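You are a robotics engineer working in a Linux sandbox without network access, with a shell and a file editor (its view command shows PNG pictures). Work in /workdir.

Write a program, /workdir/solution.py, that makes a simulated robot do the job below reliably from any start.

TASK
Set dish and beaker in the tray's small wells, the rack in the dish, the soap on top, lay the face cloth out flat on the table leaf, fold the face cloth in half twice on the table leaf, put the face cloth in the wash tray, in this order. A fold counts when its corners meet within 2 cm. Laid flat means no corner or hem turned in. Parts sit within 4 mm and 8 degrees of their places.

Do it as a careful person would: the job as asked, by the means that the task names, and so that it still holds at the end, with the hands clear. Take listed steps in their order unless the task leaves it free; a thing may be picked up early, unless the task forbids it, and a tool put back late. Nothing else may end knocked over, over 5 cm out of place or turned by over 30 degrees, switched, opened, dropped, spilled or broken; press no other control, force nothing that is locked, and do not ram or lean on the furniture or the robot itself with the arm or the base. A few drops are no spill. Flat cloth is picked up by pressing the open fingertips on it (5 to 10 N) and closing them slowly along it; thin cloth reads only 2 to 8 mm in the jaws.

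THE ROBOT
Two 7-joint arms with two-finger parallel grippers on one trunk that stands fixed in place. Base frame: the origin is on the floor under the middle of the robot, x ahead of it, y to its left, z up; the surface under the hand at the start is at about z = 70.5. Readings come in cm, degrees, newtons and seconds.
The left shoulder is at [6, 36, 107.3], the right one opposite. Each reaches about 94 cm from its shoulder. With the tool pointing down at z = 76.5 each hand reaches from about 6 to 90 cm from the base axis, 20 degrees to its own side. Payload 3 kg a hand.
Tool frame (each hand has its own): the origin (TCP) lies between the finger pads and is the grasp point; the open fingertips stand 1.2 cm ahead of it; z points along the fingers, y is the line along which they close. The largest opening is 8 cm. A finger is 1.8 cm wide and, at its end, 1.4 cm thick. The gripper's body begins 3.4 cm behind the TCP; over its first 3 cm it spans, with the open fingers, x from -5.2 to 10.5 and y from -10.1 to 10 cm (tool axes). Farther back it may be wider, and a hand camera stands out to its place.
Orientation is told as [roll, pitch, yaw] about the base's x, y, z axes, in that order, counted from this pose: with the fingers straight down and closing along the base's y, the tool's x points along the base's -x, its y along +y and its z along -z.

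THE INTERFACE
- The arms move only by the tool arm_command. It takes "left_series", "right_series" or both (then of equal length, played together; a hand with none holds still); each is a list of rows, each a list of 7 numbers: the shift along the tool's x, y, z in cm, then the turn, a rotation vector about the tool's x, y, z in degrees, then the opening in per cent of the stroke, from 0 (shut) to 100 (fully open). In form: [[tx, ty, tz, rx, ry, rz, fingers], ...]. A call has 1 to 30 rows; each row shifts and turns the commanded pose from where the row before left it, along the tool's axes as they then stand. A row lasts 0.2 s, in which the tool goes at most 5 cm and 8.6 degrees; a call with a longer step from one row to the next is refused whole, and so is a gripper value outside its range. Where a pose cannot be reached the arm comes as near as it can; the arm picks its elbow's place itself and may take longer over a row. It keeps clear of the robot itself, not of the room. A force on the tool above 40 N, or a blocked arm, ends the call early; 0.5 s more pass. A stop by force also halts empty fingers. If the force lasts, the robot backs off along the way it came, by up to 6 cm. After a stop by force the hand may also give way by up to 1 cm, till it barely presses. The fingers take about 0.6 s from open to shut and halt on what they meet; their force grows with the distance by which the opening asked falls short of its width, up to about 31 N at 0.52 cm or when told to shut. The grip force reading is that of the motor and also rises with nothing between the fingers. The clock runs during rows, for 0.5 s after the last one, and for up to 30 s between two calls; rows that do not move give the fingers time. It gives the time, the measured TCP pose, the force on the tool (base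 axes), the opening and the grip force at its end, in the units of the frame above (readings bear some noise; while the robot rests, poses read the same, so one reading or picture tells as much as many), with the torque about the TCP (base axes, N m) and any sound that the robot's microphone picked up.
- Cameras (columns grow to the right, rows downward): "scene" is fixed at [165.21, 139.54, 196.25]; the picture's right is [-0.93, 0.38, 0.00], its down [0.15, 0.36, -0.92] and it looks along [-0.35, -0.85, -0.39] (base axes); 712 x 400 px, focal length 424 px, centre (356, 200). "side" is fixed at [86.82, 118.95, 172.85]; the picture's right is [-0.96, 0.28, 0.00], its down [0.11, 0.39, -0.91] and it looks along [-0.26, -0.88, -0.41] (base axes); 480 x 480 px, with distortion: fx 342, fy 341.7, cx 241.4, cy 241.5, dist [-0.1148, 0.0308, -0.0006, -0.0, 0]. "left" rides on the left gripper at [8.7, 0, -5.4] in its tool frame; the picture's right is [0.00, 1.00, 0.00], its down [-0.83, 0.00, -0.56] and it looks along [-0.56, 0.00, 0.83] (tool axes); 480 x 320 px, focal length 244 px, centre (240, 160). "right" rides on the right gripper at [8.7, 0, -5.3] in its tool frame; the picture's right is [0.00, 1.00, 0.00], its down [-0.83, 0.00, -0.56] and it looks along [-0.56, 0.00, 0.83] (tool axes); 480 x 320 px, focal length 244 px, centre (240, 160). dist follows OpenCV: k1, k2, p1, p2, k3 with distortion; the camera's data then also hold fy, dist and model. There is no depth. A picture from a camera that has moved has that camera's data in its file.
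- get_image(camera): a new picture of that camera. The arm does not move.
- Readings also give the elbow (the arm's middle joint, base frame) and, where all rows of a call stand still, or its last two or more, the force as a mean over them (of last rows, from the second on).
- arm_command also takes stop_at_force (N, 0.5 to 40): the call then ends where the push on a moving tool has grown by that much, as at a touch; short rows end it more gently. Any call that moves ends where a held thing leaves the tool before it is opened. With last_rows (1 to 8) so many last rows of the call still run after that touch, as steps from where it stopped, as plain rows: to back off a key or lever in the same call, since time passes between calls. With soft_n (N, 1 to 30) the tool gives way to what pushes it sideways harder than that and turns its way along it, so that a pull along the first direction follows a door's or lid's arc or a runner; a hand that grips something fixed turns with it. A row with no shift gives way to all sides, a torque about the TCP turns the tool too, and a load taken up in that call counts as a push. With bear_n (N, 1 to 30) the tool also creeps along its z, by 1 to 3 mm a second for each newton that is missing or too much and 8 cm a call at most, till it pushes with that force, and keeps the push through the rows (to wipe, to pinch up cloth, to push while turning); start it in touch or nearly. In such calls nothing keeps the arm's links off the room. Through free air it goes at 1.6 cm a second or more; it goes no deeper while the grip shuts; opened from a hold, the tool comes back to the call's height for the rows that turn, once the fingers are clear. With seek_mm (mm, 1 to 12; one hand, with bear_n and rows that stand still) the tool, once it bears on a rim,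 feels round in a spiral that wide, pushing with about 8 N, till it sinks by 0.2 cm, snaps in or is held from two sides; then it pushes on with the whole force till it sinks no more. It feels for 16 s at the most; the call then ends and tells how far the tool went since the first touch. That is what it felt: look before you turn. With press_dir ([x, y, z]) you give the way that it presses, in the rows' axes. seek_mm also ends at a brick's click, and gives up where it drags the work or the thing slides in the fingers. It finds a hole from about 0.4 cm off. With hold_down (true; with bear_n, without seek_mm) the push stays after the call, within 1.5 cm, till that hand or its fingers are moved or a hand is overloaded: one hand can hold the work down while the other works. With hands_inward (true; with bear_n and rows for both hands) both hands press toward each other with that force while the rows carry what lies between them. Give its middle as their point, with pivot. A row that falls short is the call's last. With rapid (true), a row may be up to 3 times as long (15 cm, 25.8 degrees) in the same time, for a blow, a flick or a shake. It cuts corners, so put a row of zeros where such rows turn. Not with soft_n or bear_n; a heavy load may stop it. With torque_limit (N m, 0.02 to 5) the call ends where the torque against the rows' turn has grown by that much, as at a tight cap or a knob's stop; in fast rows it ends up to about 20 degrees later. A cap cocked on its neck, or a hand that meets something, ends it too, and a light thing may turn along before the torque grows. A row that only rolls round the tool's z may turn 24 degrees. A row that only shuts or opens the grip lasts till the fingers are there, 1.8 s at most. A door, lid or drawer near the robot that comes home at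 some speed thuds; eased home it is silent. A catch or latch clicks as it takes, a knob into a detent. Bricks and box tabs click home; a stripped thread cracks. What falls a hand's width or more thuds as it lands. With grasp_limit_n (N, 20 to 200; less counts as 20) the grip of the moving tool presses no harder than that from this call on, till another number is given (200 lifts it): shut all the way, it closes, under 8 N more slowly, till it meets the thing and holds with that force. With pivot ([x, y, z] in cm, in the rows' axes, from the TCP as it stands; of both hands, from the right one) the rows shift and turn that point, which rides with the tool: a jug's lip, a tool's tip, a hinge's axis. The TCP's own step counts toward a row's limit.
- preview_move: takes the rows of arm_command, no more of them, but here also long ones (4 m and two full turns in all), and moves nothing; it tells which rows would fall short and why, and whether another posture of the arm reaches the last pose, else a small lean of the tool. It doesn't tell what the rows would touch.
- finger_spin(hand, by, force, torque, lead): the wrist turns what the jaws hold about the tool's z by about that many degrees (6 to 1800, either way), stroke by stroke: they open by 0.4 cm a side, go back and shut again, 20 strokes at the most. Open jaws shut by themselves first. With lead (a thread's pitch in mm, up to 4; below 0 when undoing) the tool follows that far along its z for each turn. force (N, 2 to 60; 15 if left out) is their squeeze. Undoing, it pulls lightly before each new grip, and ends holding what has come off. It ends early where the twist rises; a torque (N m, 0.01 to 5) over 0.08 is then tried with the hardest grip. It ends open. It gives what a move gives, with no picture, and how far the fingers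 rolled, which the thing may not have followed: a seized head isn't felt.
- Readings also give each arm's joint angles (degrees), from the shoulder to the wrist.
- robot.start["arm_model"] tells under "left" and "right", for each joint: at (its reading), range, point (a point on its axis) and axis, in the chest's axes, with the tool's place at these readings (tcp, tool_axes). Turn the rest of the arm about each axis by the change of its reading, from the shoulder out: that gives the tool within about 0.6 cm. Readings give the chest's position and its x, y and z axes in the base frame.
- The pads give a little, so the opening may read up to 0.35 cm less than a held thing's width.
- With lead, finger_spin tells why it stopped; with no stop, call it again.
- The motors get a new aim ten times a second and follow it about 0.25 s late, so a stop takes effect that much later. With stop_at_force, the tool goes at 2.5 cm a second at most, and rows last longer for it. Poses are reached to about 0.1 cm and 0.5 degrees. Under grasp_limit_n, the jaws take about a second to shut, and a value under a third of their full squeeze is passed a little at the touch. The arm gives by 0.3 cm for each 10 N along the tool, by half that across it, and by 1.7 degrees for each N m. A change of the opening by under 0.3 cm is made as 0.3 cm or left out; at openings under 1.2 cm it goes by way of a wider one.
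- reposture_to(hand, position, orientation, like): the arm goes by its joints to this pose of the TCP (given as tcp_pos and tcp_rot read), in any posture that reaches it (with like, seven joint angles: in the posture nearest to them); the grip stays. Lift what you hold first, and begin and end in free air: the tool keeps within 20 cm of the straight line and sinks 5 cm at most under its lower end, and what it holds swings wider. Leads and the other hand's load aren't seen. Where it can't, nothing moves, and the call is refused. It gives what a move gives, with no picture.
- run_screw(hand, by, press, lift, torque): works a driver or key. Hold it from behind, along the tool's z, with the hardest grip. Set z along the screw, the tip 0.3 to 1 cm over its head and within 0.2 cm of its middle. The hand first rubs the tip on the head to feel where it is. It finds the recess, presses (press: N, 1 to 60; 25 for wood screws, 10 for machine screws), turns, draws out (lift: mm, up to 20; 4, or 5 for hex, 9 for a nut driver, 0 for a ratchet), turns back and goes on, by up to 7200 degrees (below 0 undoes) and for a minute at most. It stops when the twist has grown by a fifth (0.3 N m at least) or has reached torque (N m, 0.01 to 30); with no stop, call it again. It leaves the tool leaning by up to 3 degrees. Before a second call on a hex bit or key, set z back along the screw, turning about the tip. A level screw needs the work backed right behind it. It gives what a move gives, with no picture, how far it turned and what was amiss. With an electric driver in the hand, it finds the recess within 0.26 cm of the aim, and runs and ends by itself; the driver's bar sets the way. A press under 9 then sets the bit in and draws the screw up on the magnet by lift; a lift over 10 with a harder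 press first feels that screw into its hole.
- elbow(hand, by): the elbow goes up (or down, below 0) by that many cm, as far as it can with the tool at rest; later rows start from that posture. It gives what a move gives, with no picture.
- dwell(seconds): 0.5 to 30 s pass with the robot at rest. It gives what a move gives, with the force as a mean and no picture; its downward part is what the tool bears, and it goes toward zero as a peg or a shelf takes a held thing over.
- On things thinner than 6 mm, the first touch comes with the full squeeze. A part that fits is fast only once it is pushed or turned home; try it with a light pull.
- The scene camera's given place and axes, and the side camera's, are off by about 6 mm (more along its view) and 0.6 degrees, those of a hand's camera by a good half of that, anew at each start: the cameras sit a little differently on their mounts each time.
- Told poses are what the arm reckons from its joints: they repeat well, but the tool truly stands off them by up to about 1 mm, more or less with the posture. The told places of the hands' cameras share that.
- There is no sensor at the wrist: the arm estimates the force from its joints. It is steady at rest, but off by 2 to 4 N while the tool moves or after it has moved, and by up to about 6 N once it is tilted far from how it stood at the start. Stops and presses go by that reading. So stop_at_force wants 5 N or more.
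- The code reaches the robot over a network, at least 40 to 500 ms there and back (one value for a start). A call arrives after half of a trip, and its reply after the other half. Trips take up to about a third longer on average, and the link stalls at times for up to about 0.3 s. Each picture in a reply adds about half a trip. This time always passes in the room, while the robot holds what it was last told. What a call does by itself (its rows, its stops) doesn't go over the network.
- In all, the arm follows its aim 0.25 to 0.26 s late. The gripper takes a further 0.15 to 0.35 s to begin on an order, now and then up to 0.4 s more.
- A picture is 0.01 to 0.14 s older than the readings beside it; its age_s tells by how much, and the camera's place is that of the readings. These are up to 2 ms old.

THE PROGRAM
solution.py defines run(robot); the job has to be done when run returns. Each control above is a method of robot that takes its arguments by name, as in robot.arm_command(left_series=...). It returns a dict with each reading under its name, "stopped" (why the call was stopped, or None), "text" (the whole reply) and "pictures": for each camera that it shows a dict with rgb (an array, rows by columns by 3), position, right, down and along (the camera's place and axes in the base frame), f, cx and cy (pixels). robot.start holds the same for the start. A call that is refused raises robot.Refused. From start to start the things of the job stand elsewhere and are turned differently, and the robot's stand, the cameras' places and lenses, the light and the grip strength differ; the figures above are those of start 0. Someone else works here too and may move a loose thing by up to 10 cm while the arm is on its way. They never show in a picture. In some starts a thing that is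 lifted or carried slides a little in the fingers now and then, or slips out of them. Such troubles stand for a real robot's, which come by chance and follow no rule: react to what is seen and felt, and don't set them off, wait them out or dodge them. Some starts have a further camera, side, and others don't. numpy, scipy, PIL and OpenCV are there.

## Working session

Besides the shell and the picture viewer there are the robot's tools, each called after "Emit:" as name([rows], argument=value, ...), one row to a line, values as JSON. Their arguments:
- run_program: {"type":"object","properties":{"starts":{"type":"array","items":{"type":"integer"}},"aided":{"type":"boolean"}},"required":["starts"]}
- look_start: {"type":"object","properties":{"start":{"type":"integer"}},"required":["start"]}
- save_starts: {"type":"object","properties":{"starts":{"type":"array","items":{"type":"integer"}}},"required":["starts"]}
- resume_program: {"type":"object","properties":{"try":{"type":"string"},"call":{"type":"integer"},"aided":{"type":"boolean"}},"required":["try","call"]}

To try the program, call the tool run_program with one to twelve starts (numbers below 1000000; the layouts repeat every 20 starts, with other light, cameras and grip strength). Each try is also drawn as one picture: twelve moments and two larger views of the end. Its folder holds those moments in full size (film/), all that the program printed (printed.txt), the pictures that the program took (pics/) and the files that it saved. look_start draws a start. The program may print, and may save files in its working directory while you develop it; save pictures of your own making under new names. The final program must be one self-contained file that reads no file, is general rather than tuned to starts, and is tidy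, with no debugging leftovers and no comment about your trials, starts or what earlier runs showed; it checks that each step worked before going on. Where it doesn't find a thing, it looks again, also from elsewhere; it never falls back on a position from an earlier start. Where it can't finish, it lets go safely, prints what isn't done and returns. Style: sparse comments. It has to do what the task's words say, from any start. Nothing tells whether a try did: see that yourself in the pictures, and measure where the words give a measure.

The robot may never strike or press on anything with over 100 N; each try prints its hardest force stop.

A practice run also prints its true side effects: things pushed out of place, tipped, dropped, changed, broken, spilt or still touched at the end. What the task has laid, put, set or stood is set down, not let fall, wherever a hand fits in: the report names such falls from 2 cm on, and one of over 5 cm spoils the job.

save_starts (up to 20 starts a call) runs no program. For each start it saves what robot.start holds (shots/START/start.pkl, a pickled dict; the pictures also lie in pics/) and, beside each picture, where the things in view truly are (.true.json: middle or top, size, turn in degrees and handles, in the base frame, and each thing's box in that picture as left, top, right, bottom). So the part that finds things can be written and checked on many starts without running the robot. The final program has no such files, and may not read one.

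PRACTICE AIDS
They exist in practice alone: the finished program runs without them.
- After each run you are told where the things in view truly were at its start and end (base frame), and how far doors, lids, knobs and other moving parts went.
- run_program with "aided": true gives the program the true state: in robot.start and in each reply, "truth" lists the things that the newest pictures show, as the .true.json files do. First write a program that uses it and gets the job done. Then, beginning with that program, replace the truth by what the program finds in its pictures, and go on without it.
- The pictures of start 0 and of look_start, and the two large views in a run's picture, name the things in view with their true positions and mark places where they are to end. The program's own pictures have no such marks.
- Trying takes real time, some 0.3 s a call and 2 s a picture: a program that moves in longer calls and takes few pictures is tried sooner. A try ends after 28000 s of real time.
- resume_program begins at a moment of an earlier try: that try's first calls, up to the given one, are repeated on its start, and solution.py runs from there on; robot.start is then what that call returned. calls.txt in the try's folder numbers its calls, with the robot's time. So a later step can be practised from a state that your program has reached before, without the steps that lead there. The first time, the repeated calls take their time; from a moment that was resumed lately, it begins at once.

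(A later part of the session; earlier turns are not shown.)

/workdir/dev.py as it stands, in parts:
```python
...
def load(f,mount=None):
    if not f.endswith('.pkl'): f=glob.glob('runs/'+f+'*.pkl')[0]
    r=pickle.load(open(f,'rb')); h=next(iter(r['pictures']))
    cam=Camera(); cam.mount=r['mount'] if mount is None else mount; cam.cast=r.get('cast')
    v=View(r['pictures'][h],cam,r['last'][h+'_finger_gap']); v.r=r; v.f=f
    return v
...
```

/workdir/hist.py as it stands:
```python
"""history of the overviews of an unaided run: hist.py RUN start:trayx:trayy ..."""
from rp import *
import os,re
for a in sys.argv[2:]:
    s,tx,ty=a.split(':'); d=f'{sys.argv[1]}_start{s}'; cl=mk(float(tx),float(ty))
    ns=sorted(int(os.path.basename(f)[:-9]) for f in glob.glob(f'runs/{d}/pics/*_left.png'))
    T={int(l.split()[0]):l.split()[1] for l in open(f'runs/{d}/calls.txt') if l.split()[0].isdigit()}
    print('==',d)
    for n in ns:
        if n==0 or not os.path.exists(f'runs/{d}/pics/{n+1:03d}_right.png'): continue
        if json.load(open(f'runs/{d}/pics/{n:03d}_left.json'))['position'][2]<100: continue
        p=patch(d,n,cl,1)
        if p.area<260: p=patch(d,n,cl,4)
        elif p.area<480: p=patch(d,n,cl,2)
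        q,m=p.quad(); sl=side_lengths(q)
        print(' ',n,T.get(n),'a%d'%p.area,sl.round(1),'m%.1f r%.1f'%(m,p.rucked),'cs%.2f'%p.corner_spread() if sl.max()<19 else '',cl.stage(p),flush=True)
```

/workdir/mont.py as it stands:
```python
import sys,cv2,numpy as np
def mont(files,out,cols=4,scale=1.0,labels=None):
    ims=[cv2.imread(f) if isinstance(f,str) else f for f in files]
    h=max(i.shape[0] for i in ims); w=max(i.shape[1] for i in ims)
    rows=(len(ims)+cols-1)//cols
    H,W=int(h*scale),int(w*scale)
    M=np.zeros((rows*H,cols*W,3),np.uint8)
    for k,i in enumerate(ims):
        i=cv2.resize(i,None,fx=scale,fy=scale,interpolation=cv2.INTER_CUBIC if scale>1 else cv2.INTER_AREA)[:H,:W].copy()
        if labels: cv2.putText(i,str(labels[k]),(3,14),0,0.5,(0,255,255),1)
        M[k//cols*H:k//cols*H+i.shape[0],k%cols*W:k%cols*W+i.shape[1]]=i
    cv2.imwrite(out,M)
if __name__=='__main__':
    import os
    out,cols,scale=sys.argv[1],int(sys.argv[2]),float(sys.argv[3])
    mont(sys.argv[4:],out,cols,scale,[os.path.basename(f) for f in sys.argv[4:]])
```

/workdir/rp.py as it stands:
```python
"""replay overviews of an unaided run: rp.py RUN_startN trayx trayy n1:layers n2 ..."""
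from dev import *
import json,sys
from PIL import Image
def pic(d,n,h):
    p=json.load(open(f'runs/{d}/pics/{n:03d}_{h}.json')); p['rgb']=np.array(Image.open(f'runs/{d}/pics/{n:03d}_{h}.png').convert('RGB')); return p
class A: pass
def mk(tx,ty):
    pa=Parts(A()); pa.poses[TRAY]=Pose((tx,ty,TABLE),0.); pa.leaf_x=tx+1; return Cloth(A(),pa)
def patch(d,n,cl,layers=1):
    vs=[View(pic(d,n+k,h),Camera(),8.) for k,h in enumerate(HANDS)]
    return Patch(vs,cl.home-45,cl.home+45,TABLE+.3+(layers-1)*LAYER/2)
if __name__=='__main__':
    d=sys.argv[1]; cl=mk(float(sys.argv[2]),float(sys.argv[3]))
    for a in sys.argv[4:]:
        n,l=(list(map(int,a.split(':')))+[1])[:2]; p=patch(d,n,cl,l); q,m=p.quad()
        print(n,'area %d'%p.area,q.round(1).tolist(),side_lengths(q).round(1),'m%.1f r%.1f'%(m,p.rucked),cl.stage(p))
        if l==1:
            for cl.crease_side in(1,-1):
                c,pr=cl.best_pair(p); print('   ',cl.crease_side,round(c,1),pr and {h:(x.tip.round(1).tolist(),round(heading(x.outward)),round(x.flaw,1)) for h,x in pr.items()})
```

```bash
cd /workdir; (python3 hist.py 061 316:49.5:26.5 312:54.5:36.5 320:59.5:31.5 > /tmp/h1.txt 2>&1 & python3 hist.py 061 329:59.5:21.5 337:49.5:36.5 308:59.5:21.5 > /tmp/h2.txt 2>&1; wait); cat /tmp/h1.txt /tmp/h2.txt; ls runs/061_start316/film
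```

```text
== 061_start316
  123 195.5 a307 [17.3 20.5 15.6 20.7] m3.1 r107.1  None
  139 226.2 a413 [21.4 20.6 27.3 18.4] m3.5 r108.5  None
  159 272.6 a821 [29.6 27.1 27.7 29.8] m0.8 r2.5  None
  179 310.5 a845 [27.8 29.1 29.9 28.9] m0.7 r0.0  None
  197 345.3 a836 [29.5 28.6 28.  28.9] m0.7 r0.0  None
  213 386.7 a444 [30.1 14.2 29.3 15.3] m1.2 r0.0  1
  226 413.4 a437 [29.5 14.4 29.  15.2] m0.8 r0.0  1
  241 441.6 a227 [15.9 14.9 14.2 15.2] m0.6 r3.4 cs1.95 None
  247 455.4 a226 [15.8 14.8 14.1 15.2] m0.6 r3.8 cs2.03 None
  253 462.0 a226 [15.7 14.8 14.1 15.2] m0.5 r3.6 cs2.03 None
  256 468.9 a227 [15.8 14.8 14.1 15.2] m0.6 r3.4 cs2.03 None
  271 497.2 a446 [33.9 12.3 38.4 12.2] m2.9 r2.9  None
  285 527.2 a428 [12.3 25.1 35.  59.1] m18.8 r0.0  None
  322 608.1 a461 [30.2 25.2 34.4  5.4] m2.2 r6.8  None
  337 640.9 a525 [30.2 27.6 23.2 21.3] m4.0 r8.9  None
  356 678.6 a852 [28.2 29.  29.5 29.4] m0.7 r0.0  None
  374 713.0 a852 [29.5 28.9 28.1 29.6] m0.6 r0.0  0
  389 None a400 [29.5 13.5 29.1 13.5] m0.5 r35.9  None
  392 None a400 [29.4 13.5 29.2 13.5] m0.5 r37.2  None
  406 None a400 [29.6 13.2 29.6 13.5] m0.7 r38.3  None
<string>:136: RuntimeWarning: divide by zero encountered in log
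  426 None a0 [0. 0. 0. 0.] m0.0 r0.0 cs0.85 None
  429 None a0 [0. 0. 0. 0.] m0.0 r0.0 cs0.85 None
  432 None a0 [0. 0. 0. 0.] m0.0 r0.0 cs0.85 None
  435 None a0 [0. 0. 0. 0.] m0.0 r0.0 cs0.85 None
== 061_start312
  123 193.6 a313 [22.7 11.7 22.6 16.5] m2.5 r101.0  None
  139 225.7 a407 [20.2 20.5 25.3 19.3] m2.4 r86.5  None
  170 288.9 a847 [30.5 28.2 27.5 29.7] m1.3 r1.7  None
  190 333.1 a867 [28.7 29.6 30.1 28.9] m0.8 r0.0  None
  209 364.8 a858 [30.  29.1 28.5 29. ] m0.7 r0.0  0
  225 None a451 [30.3 14.4 29.8 15.3] m1.1 r0.0  1
  239 None a223 [14.9 15.  14.4 15. ] m0.5 r0.0 cs1.08 2
  256 None a212 [13.9 15.3 13.6 15. ] m0.4 r0.0 cs1.50 3
== 061_start320
  161 246.9 a219 [19.  11.9 19.7 14. ] m3.3 r64.3  None
  176 276.1 a316 [38.7 16.9 17.7 15.9] m6.0 r30.2  None
  191 300.8 a457 [26.3 22.4 13.  28.3] m2.0 r56.6  None
  214 352.8 a752 [25.5 29.4 25.3 29.4] m1.5 r20.5  None
  217 360.8 a750 [25.5 29.  25.3 29.5] m1.6 r19.3  None
  234 395.8 a701 [24.  29.7 23.3 28.8] m1.0 r10.2  None
  256 437.6 a861 [30.1 30.  28.4 28.6] m0.8 r0.8  None
  275 482.6 a870 [28.7 29.3 30.3 29.2] m0.6 r0.0  None
  292 511.5 a870 [30.  29.6 28.9 29. ] m0.9 r0.0  0
  308 None a459 [30.7 15.  30.3 14.8] m1.1 r0.0  1
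  322 None a234 [16.2 14.9 14.6 15.2] m1.0 r0.2 cs1.44 2
  338 None a225 [15.5 15.2 13.9 15.2] m0.6 r0.3 cs1.57 3
== 061_start329
  152 259.3 a305 [19.9 11.7 21.8 18.3] m2.6 r102.0  None
  175 307.8 a840 [29.7 28.3 28.3 29. ] m0.8 r0.0  None
  190 338.4 a440 [29.8 14.  30.  15. ] m0.5 r0.0  1
  204 367.7 a433 [29.1 14.2 29.6 14.9] m0.4 r0.0  1
  217 389.6 a432 [29.1 14.2 29.5 14.8] m0.4 r0.0  1
  230 415.3 a431 [29.1 14.2 29.5 14.8] m0.4 r0.0  1
  243 445.3 a431 [29.1 14.2 29.4 14.8] m0.4 r0.0  1
  246 448.7 a431 [29.1 14.2 29.4 14.8] m0.4 r0.0  1
  261 481.5 a431 [29.9 14.  29.  14.9] m1.1 r0.0  1
  280 524.6 a845 [28.3 28.7 29.6 29. ] m0.4 r0.0  None
  298 555.8 a837 [29.6 29.  28.2 28.3] m0.7 r0.0  None
  313 None a442 [29.7 14.2 30.  15.1] m0.6 r0.0  1
  327 None a229 [15.9 14.6 14.9 14.8] m0.6 r0.0 cs1.40 2
  344 None a221 [15.1 15.1 14.2 14.6] m0.4 r0.0 cs1.73 3
== 061_start337
  153 251.8 a299 [23.5 14.8 20.9 13.7] m4.7 r101.1  None
  168 284.6 a486 [19.3 20.2 26.6 25.2] m2.2 r80.6  None
  188 318.8 a833 [29.7 28.7 28.3 28.2] m0.7 r0.0  None
  203 346.2 a433 [29.8 14.  30.  14.6] m0.4 r0.0  1
  217 371.9 a429 [29.1 14.3 29.5 14.6] m0.4 r0.0  1
  231 411.1 a288 [21.9 16.1 16.4 18.9] m4.0 r43.9  None
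  234 414.3 a288 [22.1 15.7 16.5 19.1] m4.2 r42.3  None
  249 439.9 a279 [21.4 16.1 16.7 18.3] m3.9 r36.7  None
  270 478.4 a353 [26.  17.8 24.2 13.2] m2.4 r19.9  None
  284 508.6 a380 [32.6 17.3 22.8 14.5] m4.5 r30.5  None
  298 537.7 a405 [34.9 20.6 16.1 20.5] m6.8 r23.6  None
  322 588.8 a510 [29.4  8.6 32.9 25.8] m1.8 r1.0  None
  350 640.2 a832 [28.2 28.6 29.5 28.4] m0.8 r0.0  None
  368 670.6 a835 [29.7 28.1 28.3 28.8] m0.7 r0.0  None
  383 697.7 a443 [30.1 14.2 29.7 15. ] m1.0 r0.0  1
  396 None a438 [29.5 14.3 29.4 15. ] m0.8 r0.0  1
  408 None a436 [29.2 14.4 29.3 15. ] m0.7 r0.0  1
  422 None a226 [15.6 14.8 14.9 14.5] m0.6 r0.0 cs1.50 2
  438 None a217 [14.7 15.1 14.2 14.5] m0.5 r0.2 cs1.73 3
== 061_start308
  157 291.5 a207 [21.5 10.2 22.7 13.3] m4.0 r52.4  None
  171 323.7 a346 [15.5 29.6 11.7 27.4] m4.8 r43.3  None
  196 386.3 a559 [18.8 27.8 30.3 22. ] m6.9 r18.7  None
  210 415.7 a771 [29.5 30.6 29.1 23.2] m3.1 r0.0  None
  237 480.1 a794 [30.3 29.3 27.6 26.1] m2.8 r0.2  None
  256 517.3 a844 [28.5 28.8 29.9 28.4] m0.8 r0.0  None
  275 556.4 a852 [30.  29.1 28.5 28.6] m0.6 r0.0  0
  290 585.1 a444 [30.  14.1 30.  15. ] m0.4 r0.0  1
  303 615.3 a439 [29.8 14.3 29.4 14.9] m0.4 r0.0  1
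  316 641.5 a436 [29.6 14.3 29.4 14.9] m0.4 r0.0  1
  329 679.3 a437 [29.6 14.3 29.5 14.8] m0.4 r0.0  1
  342 706.2 a435 [29.6 14.3 29.3 14.8] m0.4 r0.0  1
  345 716.5 a435 [29.6 14.3 29.3 14.8] m0.4 r0.0  1
  359 751.6 a436 [30.  14.  29.3 15. ] m0.7 r0.0  1
  378 789.2 a863 [29.  28.7 29.9 29.3] m0.6 r0.0  None
  396 824.7 a842 [29.8 28.7 28.3 28.6] m0.6 r0.0  0
  411 None a441 [30.1 14.  30.  14.9] m0.5 r0.0  1
  424 None a435 [29.5 14.2 29.6 14.9] m0.5 r0.0  1
  437 None a225 [15.8 14.3 14.8 14.9] m0.7 r0.0 cs1.20 2
  454 None a216 [14.6 14.9 13.8 14.9] m0.5 r0.2 cs1.49 3
00_0s.png
01_30s.png
02_63s.png
03_87s.png
04_128s.png
05_163s.png
06_234s.png
07_294s.png
08_413s.png
09_512s.png
10_668s.png
11_729s.png
```

View /workdir/runs/061_start316/film.png

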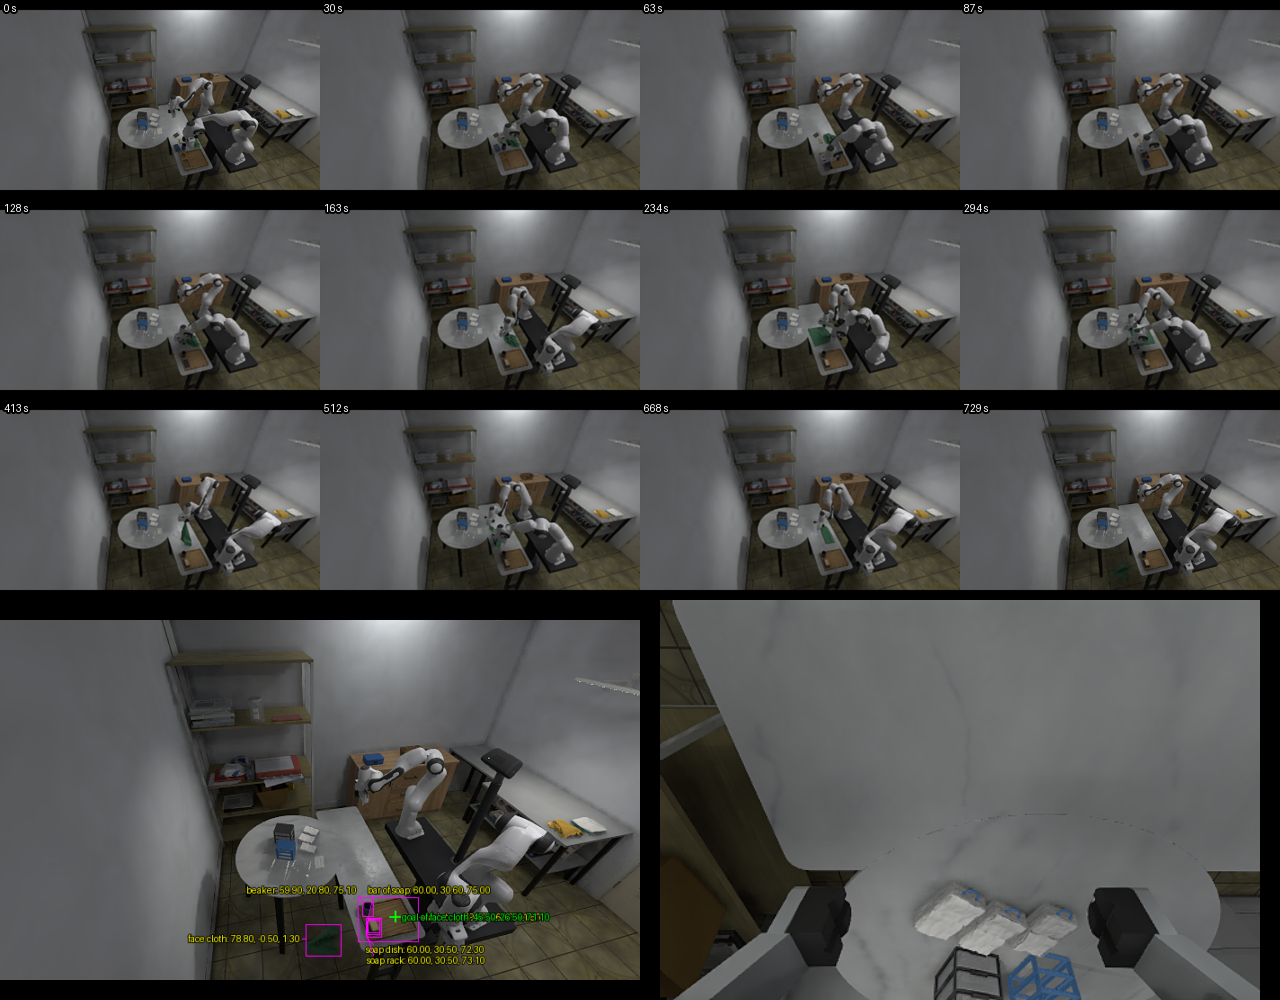

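```bash
cd /workdir; ls runs/061_start316/pics/*.png | tail -22 | xargs -n1 basename | tr '\n' ' '; tail -62 runs/061_start316/calls.txt | tr '\n' ';'; python3 rp.py 061_start316 49.5 26.5 389 392 406; cd runs/061_start316/pics; python3 ../../../mont.py /tmp/a.png 3 1 $(ls *.png | tail -18 | head -12); for f in $(ls *.json | tail -18| head -12); do python3 -c "
import json,sys;p=json.load(open('$f'));print('$f',p['position'],p['along'])"; done
```

```text
360_right.png 374_left.png 375_right.png 377_left.png 378_right.png 389_left.png 390_right.png 392_left.png 393_right.png 395_right.png 406_left.png 407_right.png 409_left.png 410_right.png 426_left.png 427_right.png 429_left.png 430_right.png 432_left.png 433_right.png 435_left.png 436_right.png 326 622.7 s arm_command;327 622.8 s get_image;328 622.9 s get_image;329 627.0 s arm_command;330 627.1 s get_image;331 627.2 s get_image;332 629.4 s arm_command;333 631.7 s arm_command;334 633.3 s arm_command;335 635.0 s arm_command;336 637.0 s arm_command;337 640.9 s arm_command;338 642.0 s arm_command;339 643.6 s arm_command;340 647.4 s arm_command;341 647.5 s get_image;342 647.6 s get_image;343 648.7 s arm_command;344 648.8 s get_image;345 648.9 s get_image;346 654.5 s arm_command;347 654.5 s get_image;348 656.0 s arm_command;349 657.6 s arm_command;350 659.1 s arm_command;351 662.3 s arm_command;352 668.5 s arm_command;353 670.7 s arm_command;354 671.9 s arm_command;355 673.5 s arm_command;356 678.6 s arm_command;357 678.7 s get_image;358 678.8 s get_image;359 682.2 s arm_command;360 682.3 s get_image;361 682.4 s get_image;362 683.8 s arm_command;363 685.6 s arm_command;364 687.2 s arm_command;365 689.0 s arm_command;366 695.3 s arm_command;367 700.4 s arm_command;368 701.9 s arm_command;369 703.5 s arm_command;370 705.1 s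 arm_command;371 706.6 s arm_command;372 710.2 s arm_command;373 711.4 s arm_command;374 713.0 s arm_command;375 715.8 s arm_command;376 715.8 s get_image;377 715.9 s get_image;378 717.5 s arm_command;379 717.6 s get_image;380 717.7 s get_image;381 720.8 s arm_command;382 720.8 s get_image;383 721.0 s get_image;384 725.1 s arm_command;385 725.1 s get_image;386 725.2 s get_image;387 728.6 s arm_command;389 area 401 [[36.3, 6.2], [36.1, -23.3], [49.6, -23.1], [49.9, 6.0]] [29.4 13.5 29.1 13.6] m0.5 r36.5 None
    1 3.0 {'left': ([36.7, 6.3], 131, np.float32(1.7)), 'right': ([36.3, -22.9], -138, np.float32(0.7))}
    -1 2.9 {'left': ([49.9, 6.0], 44, np.float32(2.0)), 'right': ([50.0, -23.0], -42, np.float32(0.9))}
392 area 401 [[36.3, 6.2], [36.1, -23.2], [49.6, -23.1], [49.9, 6.0]] [29.4 13.5 29.1 13.6] m0.5 r37.7 None
    1 2.8 {'left': ([36.7, 6.3], 132, np.float32(1.5)), 'right': ([36.3, -22.9], -138, np.float32(0.7))}
    -1 3.0 {'left': ([49.9, 5.9], 43, np.float32(2.0)), 'right': ([50.0, -23.0], -41, np.float32(1.0))}
406 area 402 [[39.7, -1.4], [37.9, -30.8], [51.2, -31.9], [53.3, -2.3]] [29.5 13.3 29.6 13.6] m0.6 r38.5 None
    1 3.7 {'left': ([40.1, -1.3], 129, np.float32(1.3)), 'right': ([38.1, -30.1], -145, np.float64(1.8))}
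    -1 1.8 {'left': ([53.3, -2.5], 40, np.float32(1.6)), 'right': ([51.6, -31.7], -45, np.float32(0.2))}
378_right.json [63.91, -29.71, 85.33] [0.0002, 0.5695, -0.822]
389_left.json [48.39, 8.05, 109.29] [0.0515, -0.3577, -0.9325]
390_right.json [48.36, -24.86, 109.44] [0.0508, 0.3632, -0.9303]
392_left.json [46.53, 7.93, 109.19] [0.0536, -0.3656, -0.9293]
393_right.json [46.61, -25.13, 109.28] [0.0513, 0.3628, -0.9305]
395_right.json [55.11, -27.74, 85.45] [-0.4164, 0.3718, -0.8296]
406_left.json [47.42, 4.0, 109.2] [0.0518, -0.3617, -0.9309]
407_right.json [47.61, -29.1, 109.37] [0.051, 0.3628, -0.9304]
409_left.json [36.37, 3.87, 85.27] [0.3527, -0.434, -0.829]
410_right.json [33.15, -33.97, 85.31] [0.4604, 0.3273, -0.8252]
426_left.json [49.28, -0.08, 109.24] [0.0504, -0.3636, -0.9302]
427_right.json [49.18, -33.11, 109.38] [0.0524, 0.3648, -0.9296]
```

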